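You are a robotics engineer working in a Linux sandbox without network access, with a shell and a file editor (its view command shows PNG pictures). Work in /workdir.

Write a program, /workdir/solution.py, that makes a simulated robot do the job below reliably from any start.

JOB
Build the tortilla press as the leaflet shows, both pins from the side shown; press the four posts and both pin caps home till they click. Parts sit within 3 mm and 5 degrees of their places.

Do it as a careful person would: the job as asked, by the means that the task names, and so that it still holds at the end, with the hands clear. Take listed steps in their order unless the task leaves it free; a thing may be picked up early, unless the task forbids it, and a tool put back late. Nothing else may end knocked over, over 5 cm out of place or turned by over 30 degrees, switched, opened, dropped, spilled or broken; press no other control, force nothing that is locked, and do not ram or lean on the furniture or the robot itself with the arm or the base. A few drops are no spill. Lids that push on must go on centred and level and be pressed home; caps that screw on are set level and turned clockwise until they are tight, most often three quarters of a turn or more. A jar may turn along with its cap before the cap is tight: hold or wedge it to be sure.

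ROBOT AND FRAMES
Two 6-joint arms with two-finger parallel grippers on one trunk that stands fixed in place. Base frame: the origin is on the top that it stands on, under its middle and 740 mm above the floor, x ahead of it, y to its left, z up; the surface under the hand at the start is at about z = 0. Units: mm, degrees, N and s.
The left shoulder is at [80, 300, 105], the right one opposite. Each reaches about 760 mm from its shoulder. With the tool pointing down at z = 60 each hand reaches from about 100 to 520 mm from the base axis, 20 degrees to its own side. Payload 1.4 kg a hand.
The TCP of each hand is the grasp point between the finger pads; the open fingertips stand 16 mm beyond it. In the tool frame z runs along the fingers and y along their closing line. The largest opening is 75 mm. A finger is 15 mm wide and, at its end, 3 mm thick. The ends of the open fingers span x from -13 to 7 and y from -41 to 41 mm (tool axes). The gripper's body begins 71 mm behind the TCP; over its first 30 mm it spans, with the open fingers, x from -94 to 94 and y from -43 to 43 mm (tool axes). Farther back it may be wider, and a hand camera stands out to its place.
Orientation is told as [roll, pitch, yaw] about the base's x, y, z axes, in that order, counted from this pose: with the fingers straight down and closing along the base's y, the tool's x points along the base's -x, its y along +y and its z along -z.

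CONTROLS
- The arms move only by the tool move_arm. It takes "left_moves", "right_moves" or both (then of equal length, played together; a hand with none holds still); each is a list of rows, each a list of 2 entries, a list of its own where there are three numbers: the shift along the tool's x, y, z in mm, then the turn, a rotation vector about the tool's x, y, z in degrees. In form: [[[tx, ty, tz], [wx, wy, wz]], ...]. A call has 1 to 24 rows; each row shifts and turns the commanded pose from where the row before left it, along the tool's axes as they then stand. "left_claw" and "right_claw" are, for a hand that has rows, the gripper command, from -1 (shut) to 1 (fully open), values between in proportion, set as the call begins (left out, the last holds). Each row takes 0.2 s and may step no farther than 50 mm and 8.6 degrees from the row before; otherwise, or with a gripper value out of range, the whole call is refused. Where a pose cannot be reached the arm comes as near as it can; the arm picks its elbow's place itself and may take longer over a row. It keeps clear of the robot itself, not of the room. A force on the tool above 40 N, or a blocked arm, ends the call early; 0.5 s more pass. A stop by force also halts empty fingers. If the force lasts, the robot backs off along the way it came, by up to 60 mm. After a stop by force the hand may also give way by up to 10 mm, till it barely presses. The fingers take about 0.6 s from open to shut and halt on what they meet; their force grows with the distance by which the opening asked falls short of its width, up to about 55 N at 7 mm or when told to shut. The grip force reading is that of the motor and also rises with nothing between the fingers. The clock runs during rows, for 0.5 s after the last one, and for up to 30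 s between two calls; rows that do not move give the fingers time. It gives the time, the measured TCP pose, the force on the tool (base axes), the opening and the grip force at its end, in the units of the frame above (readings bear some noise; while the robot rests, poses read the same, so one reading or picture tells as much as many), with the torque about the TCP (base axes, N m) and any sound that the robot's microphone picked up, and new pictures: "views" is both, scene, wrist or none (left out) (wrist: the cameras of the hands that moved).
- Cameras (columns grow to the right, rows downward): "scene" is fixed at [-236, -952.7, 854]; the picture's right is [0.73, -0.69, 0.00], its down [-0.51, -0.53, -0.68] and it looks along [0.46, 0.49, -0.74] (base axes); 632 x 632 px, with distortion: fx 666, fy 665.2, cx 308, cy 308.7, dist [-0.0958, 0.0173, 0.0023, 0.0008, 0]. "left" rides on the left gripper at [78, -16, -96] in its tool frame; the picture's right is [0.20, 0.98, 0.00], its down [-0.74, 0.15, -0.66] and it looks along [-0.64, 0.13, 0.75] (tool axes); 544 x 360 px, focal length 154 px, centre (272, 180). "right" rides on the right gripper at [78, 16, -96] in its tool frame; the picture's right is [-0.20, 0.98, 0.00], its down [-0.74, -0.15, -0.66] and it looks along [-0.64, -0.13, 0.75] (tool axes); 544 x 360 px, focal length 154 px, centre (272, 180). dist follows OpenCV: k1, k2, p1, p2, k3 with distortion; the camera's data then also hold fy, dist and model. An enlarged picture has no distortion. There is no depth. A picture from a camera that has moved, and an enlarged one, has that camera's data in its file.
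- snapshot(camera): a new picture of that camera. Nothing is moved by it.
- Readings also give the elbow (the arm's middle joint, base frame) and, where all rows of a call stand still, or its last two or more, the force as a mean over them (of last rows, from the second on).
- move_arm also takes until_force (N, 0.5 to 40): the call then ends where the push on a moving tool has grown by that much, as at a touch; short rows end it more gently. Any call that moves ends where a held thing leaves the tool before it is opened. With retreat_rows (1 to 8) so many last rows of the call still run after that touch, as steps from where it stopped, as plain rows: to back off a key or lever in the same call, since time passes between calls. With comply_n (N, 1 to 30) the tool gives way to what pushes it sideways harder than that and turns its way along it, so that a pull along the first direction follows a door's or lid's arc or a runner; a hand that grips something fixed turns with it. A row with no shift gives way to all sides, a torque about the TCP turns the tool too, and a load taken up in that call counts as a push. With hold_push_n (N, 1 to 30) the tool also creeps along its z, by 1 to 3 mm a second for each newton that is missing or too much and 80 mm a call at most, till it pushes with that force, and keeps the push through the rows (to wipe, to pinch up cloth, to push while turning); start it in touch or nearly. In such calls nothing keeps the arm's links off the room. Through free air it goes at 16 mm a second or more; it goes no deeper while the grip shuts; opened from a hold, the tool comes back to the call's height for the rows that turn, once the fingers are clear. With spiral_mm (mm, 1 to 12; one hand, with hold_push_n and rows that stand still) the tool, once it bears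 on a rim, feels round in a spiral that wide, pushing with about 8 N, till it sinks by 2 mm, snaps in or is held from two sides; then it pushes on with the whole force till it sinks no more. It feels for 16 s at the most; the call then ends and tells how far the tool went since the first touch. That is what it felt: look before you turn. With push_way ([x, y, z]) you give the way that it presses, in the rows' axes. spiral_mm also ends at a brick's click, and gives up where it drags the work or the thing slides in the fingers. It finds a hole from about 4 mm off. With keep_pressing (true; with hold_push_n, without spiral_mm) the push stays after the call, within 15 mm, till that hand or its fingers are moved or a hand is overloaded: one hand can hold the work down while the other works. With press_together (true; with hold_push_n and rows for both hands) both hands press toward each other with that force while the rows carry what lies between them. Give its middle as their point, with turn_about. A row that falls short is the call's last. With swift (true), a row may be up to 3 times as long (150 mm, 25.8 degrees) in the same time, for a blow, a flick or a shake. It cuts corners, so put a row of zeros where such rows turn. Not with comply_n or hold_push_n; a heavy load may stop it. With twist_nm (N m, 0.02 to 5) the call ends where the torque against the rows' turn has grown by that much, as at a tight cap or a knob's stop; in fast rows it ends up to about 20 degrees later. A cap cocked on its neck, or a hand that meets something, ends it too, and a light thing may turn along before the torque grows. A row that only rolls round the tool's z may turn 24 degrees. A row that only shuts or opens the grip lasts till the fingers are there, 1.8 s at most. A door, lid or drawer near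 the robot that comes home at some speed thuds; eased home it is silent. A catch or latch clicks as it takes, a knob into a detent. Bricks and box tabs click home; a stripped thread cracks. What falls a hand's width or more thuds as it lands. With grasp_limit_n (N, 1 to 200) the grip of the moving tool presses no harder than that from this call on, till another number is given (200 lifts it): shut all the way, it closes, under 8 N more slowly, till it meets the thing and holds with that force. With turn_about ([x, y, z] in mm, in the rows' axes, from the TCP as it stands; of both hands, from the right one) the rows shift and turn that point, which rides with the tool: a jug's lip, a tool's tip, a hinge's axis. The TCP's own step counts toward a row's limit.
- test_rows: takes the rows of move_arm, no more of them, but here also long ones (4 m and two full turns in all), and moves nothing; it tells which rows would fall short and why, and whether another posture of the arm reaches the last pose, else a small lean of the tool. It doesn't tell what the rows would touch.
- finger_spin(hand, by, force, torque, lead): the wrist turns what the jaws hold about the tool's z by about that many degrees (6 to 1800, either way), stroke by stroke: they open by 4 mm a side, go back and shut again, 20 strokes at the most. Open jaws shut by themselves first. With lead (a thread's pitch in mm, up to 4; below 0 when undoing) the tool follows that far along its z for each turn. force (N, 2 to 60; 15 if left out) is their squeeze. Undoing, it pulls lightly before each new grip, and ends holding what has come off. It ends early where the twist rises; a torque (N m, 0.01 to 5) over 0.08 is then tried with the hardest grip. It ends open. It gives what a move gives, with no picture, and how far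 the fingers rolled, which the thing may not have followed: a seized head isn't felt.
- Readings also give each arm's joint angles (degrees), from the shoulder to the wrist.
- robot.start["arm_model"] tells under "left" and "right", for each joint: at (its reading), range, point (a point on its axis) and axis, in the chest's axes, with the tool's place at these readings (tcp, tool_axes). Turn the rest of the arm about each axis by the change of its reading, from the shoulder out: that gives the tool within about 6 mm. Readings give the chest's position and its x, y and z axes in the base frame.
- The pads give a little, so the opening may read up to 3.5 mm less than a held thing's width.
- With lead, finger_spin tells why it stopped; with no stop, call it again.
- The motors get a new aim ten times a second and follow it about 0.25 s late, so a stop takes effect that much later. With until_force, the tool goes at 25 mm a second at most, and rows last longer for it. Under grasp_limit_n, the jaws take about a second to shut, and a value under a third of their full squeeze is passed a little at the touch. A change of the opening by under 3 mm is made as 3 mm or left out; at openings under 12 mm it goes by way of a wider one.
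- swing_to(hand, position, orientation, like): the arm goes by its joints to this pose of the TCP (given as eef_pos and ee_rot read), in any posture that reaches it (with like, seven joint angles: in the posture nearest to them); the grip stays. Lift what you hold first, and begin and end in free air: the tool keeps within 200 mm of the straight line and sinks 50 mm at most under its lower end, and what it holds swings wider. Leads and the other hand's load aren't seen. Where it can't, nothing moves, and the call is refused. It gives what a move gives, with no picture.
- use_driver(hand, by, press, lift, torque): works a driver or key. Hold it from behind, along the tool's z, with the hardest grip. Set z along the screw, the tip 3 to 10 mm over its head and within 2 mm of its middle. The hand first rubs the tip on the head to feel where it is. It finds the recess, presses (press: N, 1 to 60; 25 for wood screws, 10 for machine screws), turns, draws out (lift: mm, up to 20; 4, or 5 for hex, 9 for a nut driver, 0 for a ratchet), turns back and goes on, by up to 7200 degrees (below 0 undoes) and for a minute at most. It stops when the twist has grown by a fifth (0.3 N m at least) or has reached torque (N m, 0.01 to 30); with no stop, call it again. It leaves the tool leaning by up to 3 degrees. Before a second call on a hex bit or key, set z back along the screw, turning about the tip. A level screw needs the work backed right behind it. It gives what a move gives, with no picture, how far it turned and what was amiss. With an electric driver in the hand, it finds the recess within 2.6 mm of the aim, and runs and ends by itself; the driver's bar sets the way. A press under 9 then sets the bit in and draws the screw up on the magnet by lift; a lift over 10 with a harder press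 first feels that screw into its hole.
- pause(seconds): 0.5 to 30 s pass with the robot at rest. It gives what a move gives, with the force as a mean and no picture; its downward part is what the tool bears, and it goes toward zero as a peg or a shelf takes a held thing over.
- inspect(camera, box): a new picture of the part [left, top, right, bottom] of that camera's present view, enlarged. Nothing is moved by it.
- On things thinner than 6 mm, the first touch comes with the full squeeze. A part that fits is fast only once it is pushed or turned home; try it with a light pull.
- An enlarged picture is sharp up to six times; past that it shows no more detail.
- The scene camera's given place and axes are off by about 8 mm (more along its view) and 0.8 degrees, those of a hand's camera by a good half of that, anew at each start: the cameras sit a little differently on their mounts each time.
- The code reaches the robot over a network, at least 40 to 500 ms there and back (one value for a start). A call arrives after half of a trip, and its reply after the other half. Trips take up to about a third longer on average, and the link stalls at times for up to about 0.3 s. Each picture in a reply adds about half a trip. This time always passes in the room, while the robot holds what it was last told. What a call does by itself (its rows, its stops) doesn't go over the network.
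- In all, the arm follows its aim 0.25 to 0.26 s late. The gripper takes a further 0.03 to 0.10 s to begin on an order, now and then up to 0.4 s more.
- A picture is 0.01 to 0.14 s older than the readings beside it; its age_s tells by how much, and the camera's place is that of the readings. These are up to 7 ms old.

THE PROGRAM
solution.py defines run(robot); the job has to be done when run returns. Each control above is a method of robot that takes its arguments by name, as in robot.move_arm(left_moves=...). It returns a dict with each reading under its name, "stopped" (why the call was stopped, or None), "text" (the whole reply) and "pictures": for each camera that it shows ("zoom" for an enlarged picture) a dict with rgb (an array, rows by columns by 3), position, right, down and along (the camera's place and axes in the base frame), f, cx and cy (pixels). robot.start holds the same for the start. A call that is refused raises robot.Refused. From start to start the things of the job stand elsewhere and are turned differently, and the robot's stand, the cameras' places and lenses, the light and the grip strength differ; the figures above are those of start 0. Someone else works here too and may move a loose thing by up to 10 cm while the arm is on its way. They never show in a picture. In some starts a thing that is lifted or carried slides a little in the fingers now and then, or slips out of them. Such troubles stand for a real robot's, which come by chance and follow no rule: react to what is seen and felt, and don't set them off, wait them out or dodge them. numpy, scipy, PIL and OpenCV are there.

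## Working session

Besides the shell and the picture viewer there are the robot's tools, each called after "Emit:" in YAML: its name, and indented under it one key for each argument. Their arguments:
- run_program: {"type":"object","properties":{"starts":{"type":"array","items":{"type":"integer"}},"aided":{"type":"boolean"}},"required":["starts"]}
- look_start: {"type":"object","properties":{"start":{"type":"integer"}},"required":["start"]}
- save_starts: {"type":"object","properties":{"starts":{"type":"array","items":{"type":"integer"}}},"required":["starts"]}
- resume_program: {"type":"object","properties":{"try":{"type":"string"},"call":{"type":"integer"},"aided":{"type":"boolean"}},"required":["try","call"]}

Start 0 reads:
t: 0.0
left_eef_pos: [397.9, 297.3, 126.3]
left_ee_rot: [-0.2, 0.0, 0.2]
left_force: [0.2, -0.5, -0.6]
left_torque: [0.01, 0.0, 0.02]
left_finger_gap: 75.0
left_finger_force: 0.1
left_joint angles: [0.3, 24.7, 0.0, 74.1, 81.2, 89.8, 0.5]
left_elbow: [190.2, 298.9, 344.9]
right_eef_pos: [399.4, -297.6, 130.8]
right_ee_rot: [0.4, -0.4, -0.2]
right_force: [-0.4, -0.5, -0.3]
right_torque: [0.02, -0.07, -0.02]
right_finger_gap: 75.0
right_finger_force: 0.1
right_joint angles: [0.2, 24.9, 0.0, 72.8, 81.9, 89.6, 0.4]
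right_elbow: [190.9, -299.9, 345.2]
chest position: [-0.0, -0.1, 105.0]
chest axes: [[1.0, 0.0, 0.0], [0.0, 1.0, 0.0], [0.0, 0.0, 1.0]]
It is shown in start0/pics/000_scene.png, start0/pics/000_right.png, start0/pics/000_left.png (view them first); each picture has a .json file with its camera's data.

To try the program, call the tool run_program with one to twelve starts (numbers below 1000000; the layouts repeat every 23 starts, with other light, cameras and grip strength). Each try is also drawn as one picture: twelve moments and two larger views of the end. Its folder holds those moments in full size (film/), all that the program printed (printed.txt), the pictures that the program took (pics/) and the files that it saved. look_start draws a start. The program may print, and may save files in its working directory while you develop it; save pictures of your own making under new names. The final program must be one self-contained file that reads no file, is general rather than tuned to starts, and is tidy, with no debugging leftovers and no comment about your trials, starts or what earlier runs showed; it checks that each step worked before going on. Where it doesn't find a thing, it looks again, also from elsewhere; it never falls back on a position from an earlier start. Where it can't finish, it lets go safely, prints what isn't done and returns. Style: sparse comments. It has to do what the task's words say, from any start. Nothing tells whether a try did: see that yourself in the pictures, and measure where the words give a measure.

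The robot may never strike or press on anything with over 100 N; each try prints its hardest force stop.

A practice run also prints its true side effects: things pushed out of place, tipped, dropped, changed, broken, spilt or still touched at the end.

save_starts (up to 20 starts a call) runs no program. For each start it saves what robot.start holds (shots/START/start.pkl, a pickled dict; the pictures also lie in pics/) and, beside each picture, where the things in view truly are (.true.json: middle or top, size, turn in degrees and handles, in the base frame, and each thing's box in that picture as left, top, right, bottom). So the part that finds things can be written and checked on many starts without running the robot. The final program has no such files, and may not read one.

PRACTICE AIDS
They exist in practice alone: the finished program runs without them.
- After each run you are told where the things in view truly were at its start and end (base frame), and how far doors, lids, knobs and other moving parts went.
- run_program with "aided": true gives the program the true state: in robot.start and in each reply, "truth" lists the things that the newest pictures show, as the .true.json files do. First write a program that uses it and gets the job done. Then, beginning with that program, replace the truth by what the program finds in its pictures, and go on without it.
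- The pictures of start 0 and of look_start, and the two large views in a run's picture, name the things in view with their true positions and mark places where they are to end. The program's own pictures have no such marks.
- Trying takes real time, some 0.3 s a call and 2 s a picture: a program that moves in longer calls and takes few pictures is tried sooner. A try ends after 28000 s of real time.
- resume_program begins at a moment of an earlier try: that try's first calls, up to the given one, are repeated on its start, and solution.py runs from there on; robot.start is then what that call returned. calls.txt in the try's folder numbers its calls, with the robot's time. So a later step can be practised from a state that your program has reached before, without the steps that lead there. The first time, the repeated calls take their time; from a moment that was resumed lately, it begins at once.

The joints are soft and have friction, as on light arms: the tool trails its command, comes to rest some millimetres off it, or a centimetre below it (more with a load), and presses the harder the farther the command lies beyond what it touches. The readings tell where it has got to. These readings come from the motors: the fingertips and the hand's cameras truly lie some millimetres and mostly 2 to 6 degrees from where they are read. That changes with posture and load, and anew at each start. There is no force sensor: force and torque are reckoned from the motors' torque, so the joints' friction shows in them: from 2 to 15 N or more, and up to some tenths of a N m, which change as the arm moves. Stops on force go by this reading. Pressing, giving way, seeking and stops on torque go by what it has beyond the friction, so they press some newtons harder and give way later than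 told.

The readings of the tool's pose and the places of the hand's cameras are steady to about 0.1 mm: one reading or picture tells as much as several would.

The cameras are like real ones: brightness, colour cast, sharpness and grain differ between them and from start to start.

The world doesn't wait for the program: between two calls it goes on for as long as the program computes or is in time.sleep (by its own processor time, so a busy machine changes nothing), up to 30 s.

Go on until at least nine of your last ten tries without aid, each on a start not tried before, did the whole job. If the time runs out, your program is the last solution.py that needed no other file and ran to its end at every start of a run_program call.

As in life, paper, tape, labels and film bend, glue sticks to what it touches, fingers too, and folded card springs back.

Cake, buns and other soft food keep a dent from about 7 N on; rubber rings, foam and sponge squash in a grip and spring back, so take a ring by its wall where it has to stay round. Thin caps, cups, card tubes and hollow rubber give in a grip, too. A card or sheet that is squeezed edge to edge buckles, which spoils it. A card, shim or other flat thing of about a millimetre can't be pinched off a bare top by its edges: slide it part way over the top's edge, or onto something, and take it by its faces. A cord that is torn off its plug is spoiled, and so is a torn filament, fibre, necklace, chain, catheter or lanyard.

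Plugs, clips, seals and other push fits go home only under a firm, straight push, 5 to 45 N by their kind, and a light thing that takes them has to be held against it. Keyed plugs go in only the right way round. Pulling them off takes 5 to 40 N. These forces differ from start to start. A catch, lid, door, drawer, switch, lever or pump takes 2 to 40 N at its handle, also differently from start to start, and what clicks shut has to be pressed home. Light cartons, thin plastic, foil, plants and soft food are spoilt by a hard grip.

```bash
cd /workdir; ls -laR . | head -50; for f in start0/pics/*.json; do echo $f; cat $f; echo; done; nproc; free -g; python3 -c "import cv2, scipy, numpy; print(cv2.__version__, scipy.__version__, numpy.__version__)"
```

```text
.:
total 16
drwxr-xr-x  4 agent agent 4096 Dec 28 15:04 .
drwxr-xr-x 22 root  root  4096 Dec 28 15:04 ..
drwxr-xr-x  2 agent agent 4096 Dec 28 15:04 pics
drwxr-xr-x  3 agent agent 4096 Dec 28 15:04 start0

./pics:
total 8
drwxr-xr-x 2 agent agent 4096 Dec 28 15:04 .
drwxr-xr-x 4 agent agent 4096 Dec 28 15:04 ..

./start0:
total 12
drwxr-xr-x 3 agent agent 4096 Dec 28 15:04 .
drwxr-xr-x 4 agent agent 4096 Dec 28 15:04 ..
drwxr-xr-x 2 agent agent 4096 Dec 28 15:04 pics

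./start0/pics:
total 1164
drwxr-xr-x 2 agent agent   4096 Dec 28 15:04 .
drwxr-xr-x 3 agent agent   4096 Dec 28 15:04 ..
-rw-r--r-- 1 agent agent    195 Jan  1  1970 000_left.json
-rw-r--r-- 1 agent agent 251647 Jan  1  1970 000_left.png
-rw-r--r-- 1 agent agent    194 Jan  1  1970 000_right.json
-rw-r--r-- 1 agent agent 309207 Jan  1  1970 000_right.png
-rw-r--r-- 1 agent agent    275 Jan  1  1970 000_scene.json
-rw-r--r-- 1 agent agent 604170 Jan  1  1970 000_scene.png
start0/pics/000_left.json
{"position": [319.7, 281.4, 223.4], "right": [-0.2058, 0.9786, -0.0036], "down": [0.738, 0.1576, 0.6562], "along": [0.6427, 0.1324, -0.7546], "f": 154.5, "cx": 272.0, "cy": 180.0, "age_s": 0.043}
start0/pics/000_right.json
{"position": [320.7, -281.1, 227.7], "right": [0.208, 0.9781, 0.0079], "down": [0.7338, -0.1613, 0.66], "along": [0.6467, -0.1314, -0.7513], "f": 154.5, "cx": 272.0, "cy": 180.0, "age_s": 0.041}
start0/pics/000_scene.json
{"position": [-236.0, -952.7, 854.0], "right": [0.7257, -0.6881, 0.0], "down": [-0.5072, -0.5349, -0.6757], "along": [0.4649, 0.4904, -0.7371], "f": 666.0, "cx": 308.0, "cy": 308.7, "fy": 665.2, "dist": [-0.0958, 0.0173, 0.0023, 0.0008, 0], "model": "radial", "age_s": 0.101}
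2
               total        used        free      shared  buff/cache   available
Mem:               3           0           3           0           0           3
Swap:              0           0           0
4.12.0 1.16.1 2.3.5
```

View /workdir/start0/pics/000_scene.png

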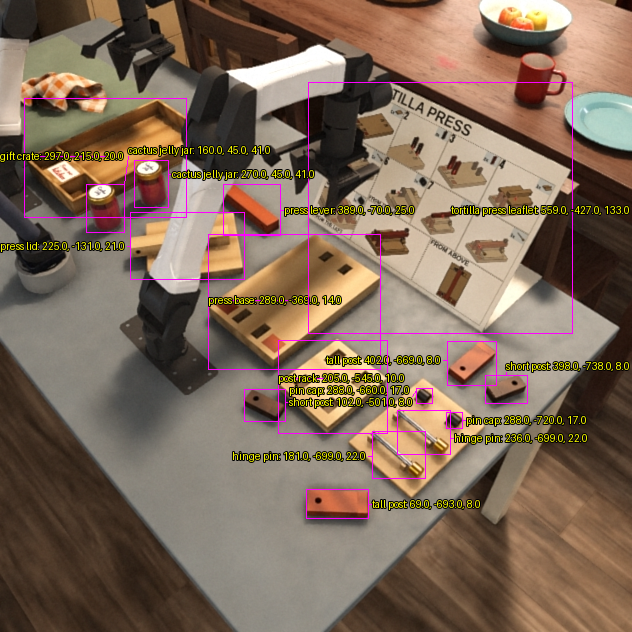

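View /workdir/start0/pics/000_right.png

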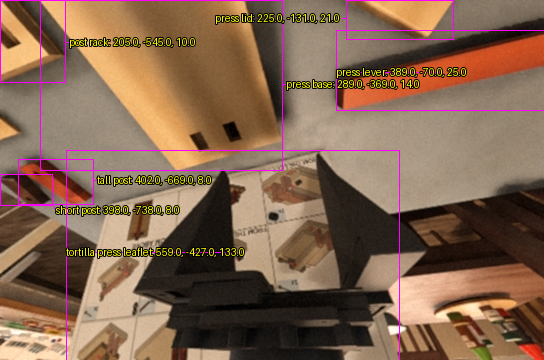

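View /workdir/start0/pics/000_left.png

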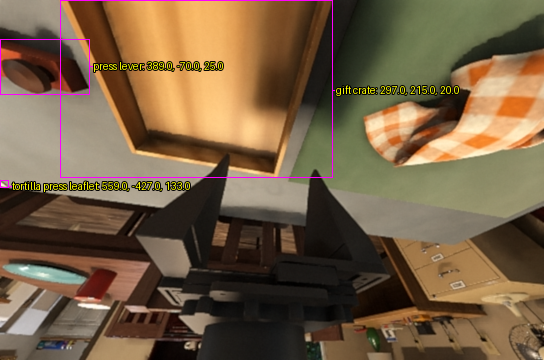

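Emit:
save_starts:
  starts: [0,1,2,3,4,5,6,7,8,9,10,11]

```text
shots/0: start.pkl, pics/000_scene.true.json, pics/000_right.true.json, pics/000_left.true.json
shots/1: start.pkl, pics/000_scene.true.json, pics/000_right.true.json, pics/000_left.true.json
shots/2: start.pkl, pics/000_scene.true.json, pics/000_right.true.json, pics/000_left.true.json
shots/3: start.pkl, pics/000_scene.true.json, pics/000_right.true.json, pics/000_left.true.json
shots/4: start.pkl, pics/000_scene.true.json, pics/000_right.true.json, pics/000_left.true.json
shots/5: start.pkl, pics/000_scene.true.json, pics/000_right.true.json, pics/000_left.true.json
shots/6: start.pkl, pics/000_scene.true.json, pics/000_right.true.json, pics/000_left.true.json
shots/7: start.pkl, pics/000_scene.true.json, pics/000_right.true.json, pics/000_left.true.json
shots/8: start.pkl, pics/000_scene.true.json, pics/000_right.true.json, pics/000_left.true.json
shots/9: start.pkl, pics/000_scene.true.json, pics/000_right.true.json, pics/000_left.true.json
shots/10: start.pkl, pics/000_scene.true.json, pics/000_right.true.json, pics/000_left.true.json
shots/11: start.pkl, pics/000_scene.true.json, pics/000_right.true.json, pics/000_left.true.json
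```

Emit:
look_start:
  start: 1

```text
t: 0.0
left_eef_pos: [399.4, 297.3, 121.9]
left_ee_rot: [-0.3, -0.4, 0.2]
left_force: [-1.4, -0.7, -0.5]
left_torque: [0.0, -0.01, 0.02]
left_finger_gap: 74.9
left_finger_force: 0.1
left_joint angles: [0.3, 24.6, 0.0, 75.1, 79.8, 89.7, 0.5]
left_elbow: [189.9, 299.0, 344.9]
right_eef_pos: [397.3, -297.7, 131.3]
right_ee_rot: [0.2, 0.1, -0.3]
right_force: [-0.7, -0.1, -0.7]
right_torque: [-0.01, 0.02, -0.06]
right_finger_gap: 74.9
right_finger_force: 0.2
right_joint angles: [0.2, 24.8, 0.0, 72.8, 82.4, 89.8, 0.6]
right_elbow: [191.0, -298.8, 345.0]
chest position: [0.1, -0.1, 105.0]
chest axes: [[1.0, 0.0, 0.0], [0.0, 1.0, 0.0], [0.0, 0.0, 1.0]]
pictures: runs/002_start1/pics/000_scene.png, runs/002_start1/pics/000_right.png, runs/002_start1/pics/000_left.png
```

```bash
cd /workdir; python3 -c "
import json
d=json.load(open('shots/0/pics/000_scene.true.json'))
print(type(d))
for x in (d if isinstance(d,list) else d.items()): print(x)
"; python3 -c "
import pickle
d=pickle.load(open('shots/0/start.pkl','rb'))
for k,v in d.items():
    if k!='pictures': print(k,v)
    else:
        for c,p in v.items(): print(c,{a:(b if a!='rgb' else b.shape) for a,b in p.items()})
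"
```

```text
<class 'dict'>
('time_s', 0.0)
('things', [{'name': 'press base', 'centre': [289.0, -369.0, 14.0], 'size': [164.0, 260.0, 27.0], 'yaw': -88.0, 'tilt': 0, 'foot_top_z': [0.0, 27.0], 'box': [208, 234, 380, 369]}, {'name': 'press lid', 'centre': [225.0, -131.0, 21.0], 'size': [160.0, 199.0, 42.0], 'yaw': 58.0, 'tilt': 0, 'foot_top_z': [0.0, 42.0], 'box': [130, 212, 244, 279]}, {'name': 'press lever', 'centre': [389.0, -70.0, 25.0], 'size': [30.0, 261.0, 49.0], 'yaw': -2.0, 'tilt': 0, 'foot_top_z': [0.0, 49.0], 'box': [223, 184, 280, 235]}, {'name': 'hinge pin', 'centre': [181.0, -699.0, 22.0], 'size': [18.0, 18.0, 92.0], 'yaw': 0.0, 'tilt': 90, 'foot_top_z': [12.0, 32.0], 'box': [372, 431, 425, 478]}, {'name': 'hinge pin', 'centre': [236.0, -699.0, 22.0], 'size': [18.0, 18.0, 92.0], 'yaw': 0.0, 'tilt': 90, 'foot_top_z': [12.0, 32.0], 'box': [397, 410, 450, 454]}, {'name': 'short post', 'centre': [398.0, -738.0, 8.0], 'size': [16.0, 24.0, 60.0], 'yaw': 159.0, 'tilt': 90, 'foot_top_z': [0.0, 16.0], 'box': [485, 375, 527, 403]}, {'name': 'short post', 'centre': [102.0, -501.0, 8.0], 'size': [16.0, 24.0, 60.0], 'yaw': -73.0, 'tilt': 90, 'foot_top_z': [0.0, 16.0], 'box': [244, 389, 285, 421]}, {'name': 'tall post', 'centre': [69.0, -693.0, 8.0], 'size': [16.0, 32.0, 84.0], 'yaw': -45.0, 'tilt': 90, 'foot_top_z': [0.0, 16.0], 'box': [306, 489, 368, 518]}, {'name': 'tall post', 'centre': [402.0, -669.0, 8.0], 'size': [16.0, 32.0, 84.0], 'yaw': -1.0, 'tilt': 90, 'foot_top_z': [0.0, 16.0], 'box': [447, 341, 496, 385]}, {'name': 'pin cap', 'centre': [288.0, -660.0, 17.0], 'size': [18.0, 18.0, 18.0], 'yaw': -180.0, 'tilt': 90, 'foot_top_z': [6.0, 27.0], 'box': [416, 388, 432, 403]}, {'name': 'pin cap', 'centre': [288.0, -720.0, 17.0], 'size': [18.0, 18.0, 18.0], 'yaw':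 -180.0, 'tilt': 90, 'foot_top_z': [6.0, 27.0], 'box': [446, 412, 462, 428]}, {'name': 'gift crate', 'centre': [297.0, 215.0, 20.0], 'size': [208.0, 347.0, 40.0], 'yaw': -90.0, 'tilt': 0, 'foot_top_z': [0.0, 40.0], 'box': [24, 98, 186, 217]}, {'name': 'tortilla press leaflet', 'centre': [559.0, -427.0, 133.0], 'size': [420.0, 193.0, 265.0], 'yaw': -89.0, 'tilt': 0, 'foot_top_z': [0.0, 265.0], 'box': [308, 82, 572, 333]}, {'name': 'cactus jelly jar', 'centre': [270.0, 45.0, 41.0], 'size': [56.0, 56.0, 82.0], 'yaw': -90.0, 'tilt': 0, 'foot_top_z': [0.0, 82.0], 'box': [134, 160, 168, 207]}, {'name': 'post rack', 'centre': [205.0, -545.0, 10.0], 'size': [110.0, 130.0, 20.0], 'yaw': -90.0, 'tilt': 0, 'foot_top_z': [0.0, 20.0], 'box': [278, 340, 387, 433]}, {'name': 'cactus jelly jar', 'centre': [160.0, 45.0, 41.0], 'size': [56.0, 56.0, 82.0], 'yaw': -90.0, 'tilt': 0, 'foot_top_z': [0.0, 82.0], 'box': [86, 184, 124, 232]}])
stopped None
text t: 0.0
left_eef_pos: [397.9, 297.3, 126.3]
left_ee_rot: [-0.2, 0.0, 0.2]
left_force: [0.2, -0.5, -0.6]
left_torque: [0.01, 0.0, 0.02]
left_finger_gap: 75.0
left_finger_force: 0.1
left_joint angles: [0.3, 24.7, 0.0, 74.1, 81.2, 89.8, 0.5]
left_elbow: [190.2, 298.9, 344.9]
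right_eef_pos: [399.4, -297.6, 130.8]
right_ee_rot: [0.4, -0.4, -0.2]
right_force: [-0.4, -0.5, -0.3]
right_torque: [0.02, -0.07, -0.02]
right_finger_gap: 75.0
right_finger_force: 0.1
right_joint angles: [0.2, 24.9, 0.0, 72.8, 81.9, 89.6, 0.4]
right_elbow: [190.9, -299.9, 345.2]
chest position: [-0.0, -0.1, 105.0]
chest axes: [[1.0, 0.0, 0.0], [0.0, 1.0, 0.0], [0.0, 0.0, 1.0]]
t 0.0
left_eef_pos [397.9, 297.3, 126.3]
left_ee_rot [-0.2, 0.0, 0.2]
left_force [0.2, -0.5, -0.6]
left_torque [0.01, 0.0, 0.02]
left_finger_gap 75.0
left_finger_force 0.1
left_joint angles [0.3, 24.7, 0.0, 74.1, 81.2, 89.8, 0.5]
left_elbow [190.2, 298.9, 344.9]
right_eef_pos [399.4, -297.6, 130.8]
right_ee_rot [0.4, -0.4, -0.2]
right_force [-0.4, -0.5, -0.3]
right_torque [0.02, -0.07, -0.02]
right_finger_gap 75.0
right_finger_force 0.1
right_joint angles [0.2, 24.9, 0.0, 72.8, 81.9, 89.6, 0.4]
right_elbow [190.9, -299.9, 345.2]
chest position [-0.0, -0.1, 105.0]
chest axes [[1.0, 0.0, 0.0], [0.0, 1.0, 0.0], [0.0, 0.0, 1.0]]
scene {'position': array([-236. , -952.7,  854. ]), 'right': array([ 0.7257, -0.6881,  0.    ]), 'down': array([-0.5072, -0.5349, -0.6757]), 'along': array([ 0.4649,  0.4904, -0.7371]), 'f': 666.0, 'cx': 308.0, 'cy': 308.7, 'fy': 665.2, 'dist': array([-0.0958,  0.0173,  0.0023,  0.0008,  0.    ]), 'model': 'radial', 'age_s': 0.101, 'rgb': (632, 632, 3)}
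right {'position': array([ 320.7, -281.1,  227.7]), 'right': array([0.208 , 0.9781, 0.0079]), 'down': array([ 0.7338, -0.1613,  0.66  ]), 'along': array([ 0.6467, -0.1314, -0.7513]), 'f': 154.5, 'cx': 272.0, 'cy': 180.0, 'age_s': 0.041, 'rgb': (360, 544, 3)}
left {'position': array([319.7, 281.4, 223.4]), 'right': array([-0.2058,  0.9786, -0.0036]), 'down': array([0.738 , 0.1576, 0.6562]), 'along': array([ 0.6427,  0.1324, -0.7546]), 'f': 154.5, 'cx': 272.0, 'cy': 180.0, 'age_s': 0.043, 'rgb': (360, 544, 3)}
arm_model {'left': {'at': [0.27, 24.73, 0.0, 74.07, 81.16, 89.75, 0.5], 'range': [[-148.0, 173.0], [-88.0, 118.0], [0.0, 0.0], [2.0, 175.0], [-88.0, 88.0], [2.0, 178.0], [-118.0, 118.0]], 'point': [[60.0, 300.0, -40.9], [80.0, 299.9, 0.0], [80.0, 299.9, 0.0], [190.4, 299.4, 239.8], [441.7, 298.2, 261.6], [481.3, 298.0, 187.7], [441.8, 298.0, 152.3]], 'axis': [[0.0, 0.0, -1.0], [0.0047, 1.0, 0.0], [0.0, 0.0, 0.0], [0.0047, 1.0, 0.0], [0.0047, 1.0, 0.0], [1.0, -0.0047, 0.0006], [-0.0006, 0.0043, 1.0]], 'slides': [False, False, False, False, False, False, False], 'tcp': [397.9, 297.3, 21.3], 'tool_axes': [[-1.0, -0.004, -0.0006], [-0.004, 1.0, -0.0043], [0.0006, -0.0043, -1.0]]}, 'right': {'at': [0.19, 24.87, 0.0, 72.84, 81.93, 89.65, 0.42], 'range': [[-148.0, 173.0], [-88.0, 118.0], [0.0, 0.0], [2.0, 175.0], [-88.0, 88.0], [2.0, 178.0], [-118.0, 118.0]], 'point': [[60.0, -300.0, -40.9], [80.0, -299.9, 0.0], [80.0, -299.9, 0.0], [191.0, -299.6, 239.6], [441.8, -298.7, 266.2], [481.8, -298.6, 192.4], [442.5, -298.5, 156.9]], 'axis': [[0.0, 0.0, 1.0], [-0.0032, 1.0, 0.0], [0.0, 0.0, 0.0], [-0.0032, 1.0, 0.0], [-0.0032, 1.0, 0.0], [-1.0, -0.0032, -0.0064], [0.0064, 0.0062, -1.0]], 'slides': [False, False, False, False, False, False, False], 'tcp': [399.4, -297.6, 25.6], 'tool_axes':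 [[-1.0, 0.0041, -0.0064], [0.0041, 1.0, 0.0062], [0.0064, 0.0062, -1.0]]}}
```

View /workdir/runs/002_start1/pics/000_scene.png

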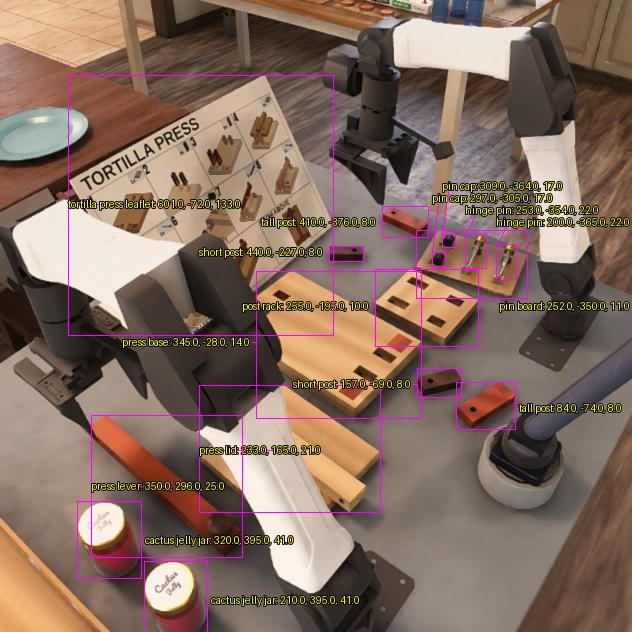

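Emit:
save_starts:
  starts: [12,13,14,15,16,17,18,19,20,21,22]

```text
shots/12: start.pkl, pics/000_scene.true.json, pics/000_right.true.json, pics/000_left.true.json
shots/13: start.pkl, pics/000_scene.true.json, pics/000_right.true.json, pics/000_left.true.json
shots/14: start.pkl, pics/000_scene.true.json, pics/000_right.true.json, pics/000_left.true.json
shots/15: start.pkl, pics/000_scene.true.json, pics/000_right.true.json, pics/000_left.true.json
shots/16: start.pkl, pics/000_scene.true.json, pics/000_right.true.json, pics/000_left.true.json
shots/17: start.pkl, pics/000_scene.true.json, pics/000_right.true.json, pics/000_left.true.json
shots/18: start.pkl, pics/000_scene.true.json, pics/000_right.true.json, pics/000_left.true.json
shots/19: start.pkl, pics/000_scene.true.json, pics/000_right.true.json, pics/000_left.true.json
shots/20: start.pkl, pics/000_scene.true.json, pics/000_right.true.json, pics/000_left.true.json
shots/21: start.pkl, pics/000_scene.true.json, pics/000_right.true.json, pics/000_left.true.json
shots/22: start.pkl, pics/000_scene.true.json, pics/000_right.true.json, pics/000_left.true.json
```

```bash
cd /workdir; cat > /tmp/lay.py <<'E'
import json,pickle,numpy as np
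for s in range(23):
    T={}
    seen=set()
    for c in ['scene','left','right']:
        for t in json.load(open(f'shots/{s}/pics/000_{c}.true.json'))['things']:
            k=(t['name'],tuple(t['centre']))
            if k in seen: continue
            seen.add(k); T.setdefault(t['name'],[]).append(t)
    d=pickle.load(open(f'shots/{s}/start.pkl','rb'))
    p=d['pictures']['scene']
    print('==',s,'cam',p['position'],p['f'],p['rgb'].shape)
    for n in ['press base','press lid','press lever','post rack','pin board','hinge pin','pin cap','short post','tall post','tortilla press leaflet']:
        print('  ',n[-8:],' | '.join(f"{[int(v) for v in t['centre']]} y{int(t['yaw'])} t{t['tilt']}" + (f" {[int(v) for v in t['size']]}" if i==0 else '') for i,t in enumerate(T.get(n,[]))))
    print('   other',[n for n in T if n not in ['press base','press lid','press lever','post rack','pin board','hinge pin','pin cap','short post','tall post','tortilla press leaflet']])
E
python3 /tmp/lay.py | head -100
```

```text
== 0 cam [-236.  -952.7  854. ] 666.0 (632, 632, 3)
   ess base [289, -369, 14] y-88 t0 [164, 260, 27]
   ress lid [225, -131, 21] y58 t0 [160, 199, 42]
   ss lever [389, -70, 25] y-2 t0 [30, 261, 49]
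   ost rack [205, -545, 10] y-90 t0 [110, 130, 20]
   in board 
   inge pin [181, -699, 22] y0 t90 [18, 18, 92] | [236, -699, 22] y0 t90
   pin cap [288, -660, 17] y-180 t90 [18, 18, 18] | [288, -720, 17] y-180 t90
   ort post [398, -738, 8] y159 t90 [16, 24, 60] | [102, -501, 8] y-73 t90
   all post [69, -693, 8] y-45 t90 [16, 32, 84] | [402, -669, 8] y-1 t90
    leaflet [559, -427, 133] y-89 t0 [420, 193, 265]
   other ['gift crate', 'cactus jelly jar']
== 1 cam [-75.8 522.  727. ] 641.1 (632, 632, 3)
   ess base [345, -28, 14] y-92 t0 [164, 260, 27]
   ress lid [233, 165, 21] y87 t0 [160, 199, 42]
   ss lever [350, 296, 25] y88 t0 [30, 261, 49]
   ost rack [255, -195, 10] y-90 t0 [110, 130, 20]
   in board [252, -350, 11] y-79 t0 [124, 170, 22]
   inge pin [200, -365, 22] y11 t90 [18, 18, 92] | [253, -354, 22] y11 t90
   pin cap [297, -305, 17] y-169 t90 [18, 18, 18] | [309, -364, 17] y-169 t90
   ort post [157, -69, 8] y-125 t90 [16, 24, 60] | [440, -227, 8] y37 t90
   all post [84, -74, 8] y-108 t90 [16, 32, 84] | [410, -376, 8] y179 t90
    leaflet [601, -72, 133] y-88 t0 [420, 193, 265]
   other ['cactus jelly jar']
== 2 cam [-112.2  287.3  944.1] 637.6 (632, 632, 3)
   ess base [346, -217, 14] y-91 t0 [164, 260, 27]
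   ress lid [221, 40, 21] y-82 t0 [160, 199, 42]
   ss lever [384, 34, 25] y-1 t0 [30, 261, 49]
   ost rack [255, -395, 10] y-90 t0 [110, 130, 20]
   in board [300, -545, 11] y-96 t0 [124, 170, 22]
   inge pin [245, -544, 22] y-6 t90 [18, 18, 92] | [300, -549, 22] y-6 t90
   pin cap [356, -516, 17] y174 t90 [18, 18, 18] | [350, -576, 17] y174 t90
   ort post [70, -591, 8] y-46 t90 [16, 24, 60] | [475, -356, 8] y54 t90
   all post [385, -374, 8] y171 t90 [16, 32, 84] | [461, -478, 8] y131 t90
    leaflet 
   other ['cactus jelly jar', 'gift crate']
== 3 cam [-373.7 -657.9 1028.3] 775.7 (632, 632, 3)
   ess base [345, 71, 14] y-93 t0 [164, 260, 27]
   ress lid [271, 305, 21] y48 t0 [160, 199, 42]
   ss lever [449, 351, 25] y8 t0 [30, 261, 49]
   ost rack [255, -95, 10] y-90 t0 [110, 130, 20]
   in board [369, -254, 11] y-101 t0 [124, 170, 22]
   inge pin [315, -247, 22] y-11 t90 [18, 18, 92] | [369, -258, 22] y-11 t90
   pin cap [428, -230, 17] y169 t90 [18, 18, 18] | [416, -289, 17] y169 t90
   ort post [134, -226, 8] y86 t90 [16, 24, 60] | [157, -29, 8] y176 t90
   all post [113, -94, 8] y174 t90 [16, 32, 84] | [148, 30, 8] y-12 t90
    leaflet [605, 22, 133] y-92 t0 [420, 193, 265]
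   other ['cactus jelly jar']
== 4 cam [-100.1 -813.6 1050.4] 775.7 (632, 632, 3)
   ess base [340, 70, 14] y-90 t0 [164, 260, 27]
   ress lid [307, 336, 21] y15 t0 [160, 199, 42]
   ss lever [466, 318, 25] y-1 t0 [30, 261, 49]
   ost rack [255, -95, 10] y-90 t0 [110, 130, 20]
   in board [293, -262, 11] y-90 t0 [124, 170, 22]
   inge pin [239, -266, 22] y0 t90 [18, 18, 92] | [294, -266, 22] y0 t90
   pin cap [346, -227, 17] y-180 t90 [18, 18, 18] | [346, -287, 17] y-180 t90
   ort post [423, -159, 8] y-117 t90 [16, 24, 60] | [125, -147, 8] y108 t90
   all post [136, 21, 8] y-161 t90 [16, 32, 84] | [389, -65, 8] y-156 t90
    leaflet [599, 78, 133] y-90 t0 [420, 193, 265]
   other ['cactus jelly jar']
== 5 cam [  72.8 -587.6  792.2] 554.3 (632, 632, 3)
   ess base [359, 68, 14] y-91 t0 [164, 260, 27]
   ress lid [251, 283, 21] y99 t0 [160, 199, 42]
   ss lever [456, 343, 25] y9 t0 [30, 261, 49]
   ost rack [255, -95, 10] y-90 t0 [110, 130, 20]
   in board [278, -243, 11] y-96 t0 [124, 170, 22]
   inge pin [223, -242, 22] y-6 t90 [18, 18, 92] | [278, -247, 22] y-6 t90
   pin cap [334, -214, 17] y174 t90 [18, 18, 18] | [328, -274, 17] y174 t90
   ort post [435, -125, 8] y-163 t90 [16, 24, 60]
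   all post [123, 84, 8] y-141 t90 [16, 32, 84] | [107, -52, 8] y117 t90
    leaflet [604, 40, 133] y-90 t0 [420, 193, 265]
   other ['cactus jelly jar', 'gift crate']
== 6 cam [-274.7  612.7 1258.7] 673.7 (632, 632, 3)
   ess base [358, -328, 14] y-92 t0 [164, 260, 27]
   ress lid [189, -80, 21] y-98 t0 [160, 199, 42]
   ss lever [417, -81, 25] y-7 t0 [30, 261, 49]
   ost rack [255, -495, 10] y-90 t0 [110, 130, 20]
   in board [276, -650, 11] y-88 t0 [124, 170, 22]
   inge pin [221, -656, 22] y2 t90 [18, 18, 92] | [276, -654, 22] y2 t90
   pin cap [328, -613, 17] y-178 t90 [18, 18, 18] | [330, -673, 17] y-178 t90
   ort post [390, -463, 8] y-38 t90 [16, 24, 60] | [57, -504, 8] y-103 t90
   all post [452, -659, 8] y-51 t90 [16, 32, 84] | [382, -532, 8] y-151 t90
    leaflet 
   other ['gift crate', 'cactus jelly jar']
== 7 cam [-466.3 -593.2 1044.4] 775.7 (632, 632, 3)
   ess base [357, 23, 14] y-88 t0 [164, 260, 27]
   ress lid [306, 275, 21] y21 t0 [160, 199, 42]
   ss lever [460, 287, 25] y-4 t0 [30, 261, 49]
   ost rack [255, -145, 10] y-90 t0 [110, 130, 20]
   in board [284, -302, 11] y-96 t0 [124, 170, 22]
   inge pin [230, -301, 22] y-6 t90 [18, 18, 92] | [284, -306, 22] y-6 t90
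   pin cap [341, -272, 17] y175 t90 [18, 18, 18] | [335, -332, 17] y175 t90
   ort post [123, -159, 8] y92 t90 [16, 24, 60] | [433, -241, 8] y130 t90
   all post [91, -58, 8] y-74 t90 [16, 32, 84] | [153, 35, 8] y-58 t90
    leaflet [612, -12, 133] y-91 t0 [420, 193, 265]
   other ['cactus jelly jar', 'gift crate']
== 8 cam [-155.4  456.9  828.9] 628.4 (632, 632, 3)
   ess base [318, -221, 14] y-93 t0 [164, 260, 27]
   ress lid [226, 31, 21] y-76 t0 [160, 199, 42]
   ss lever [418, 27, 25] y3 t0 [30, 261, 49]
```

```bash
cd /workdir; mkdir -p dev; python3 -c "
import pickle,numpy as np,cv2
ims=[]
for s in range(23):
    d=pickle.load(open(f'shots/{s}/start.pkl','rb'))
    im=cv2.resize(d['pictures']['scene']['rgb'][:,:,::-1],(500,500),interpolation=cv2.INTER_AREA)
    cv2.putText(im,str(s),(10,30),0,1,(0,255,255),2)
    ims.append(im)
ims.append(ims[0]*0)
for k in range(2):
    g=np.vstack([np.hstack(ims[k*12+r*4:k*12+r*4+4]) for r in range(3)])
    cv2.imwrite(f'dev/all{k}.jpg',g)
"
```

```text
(no output)
```

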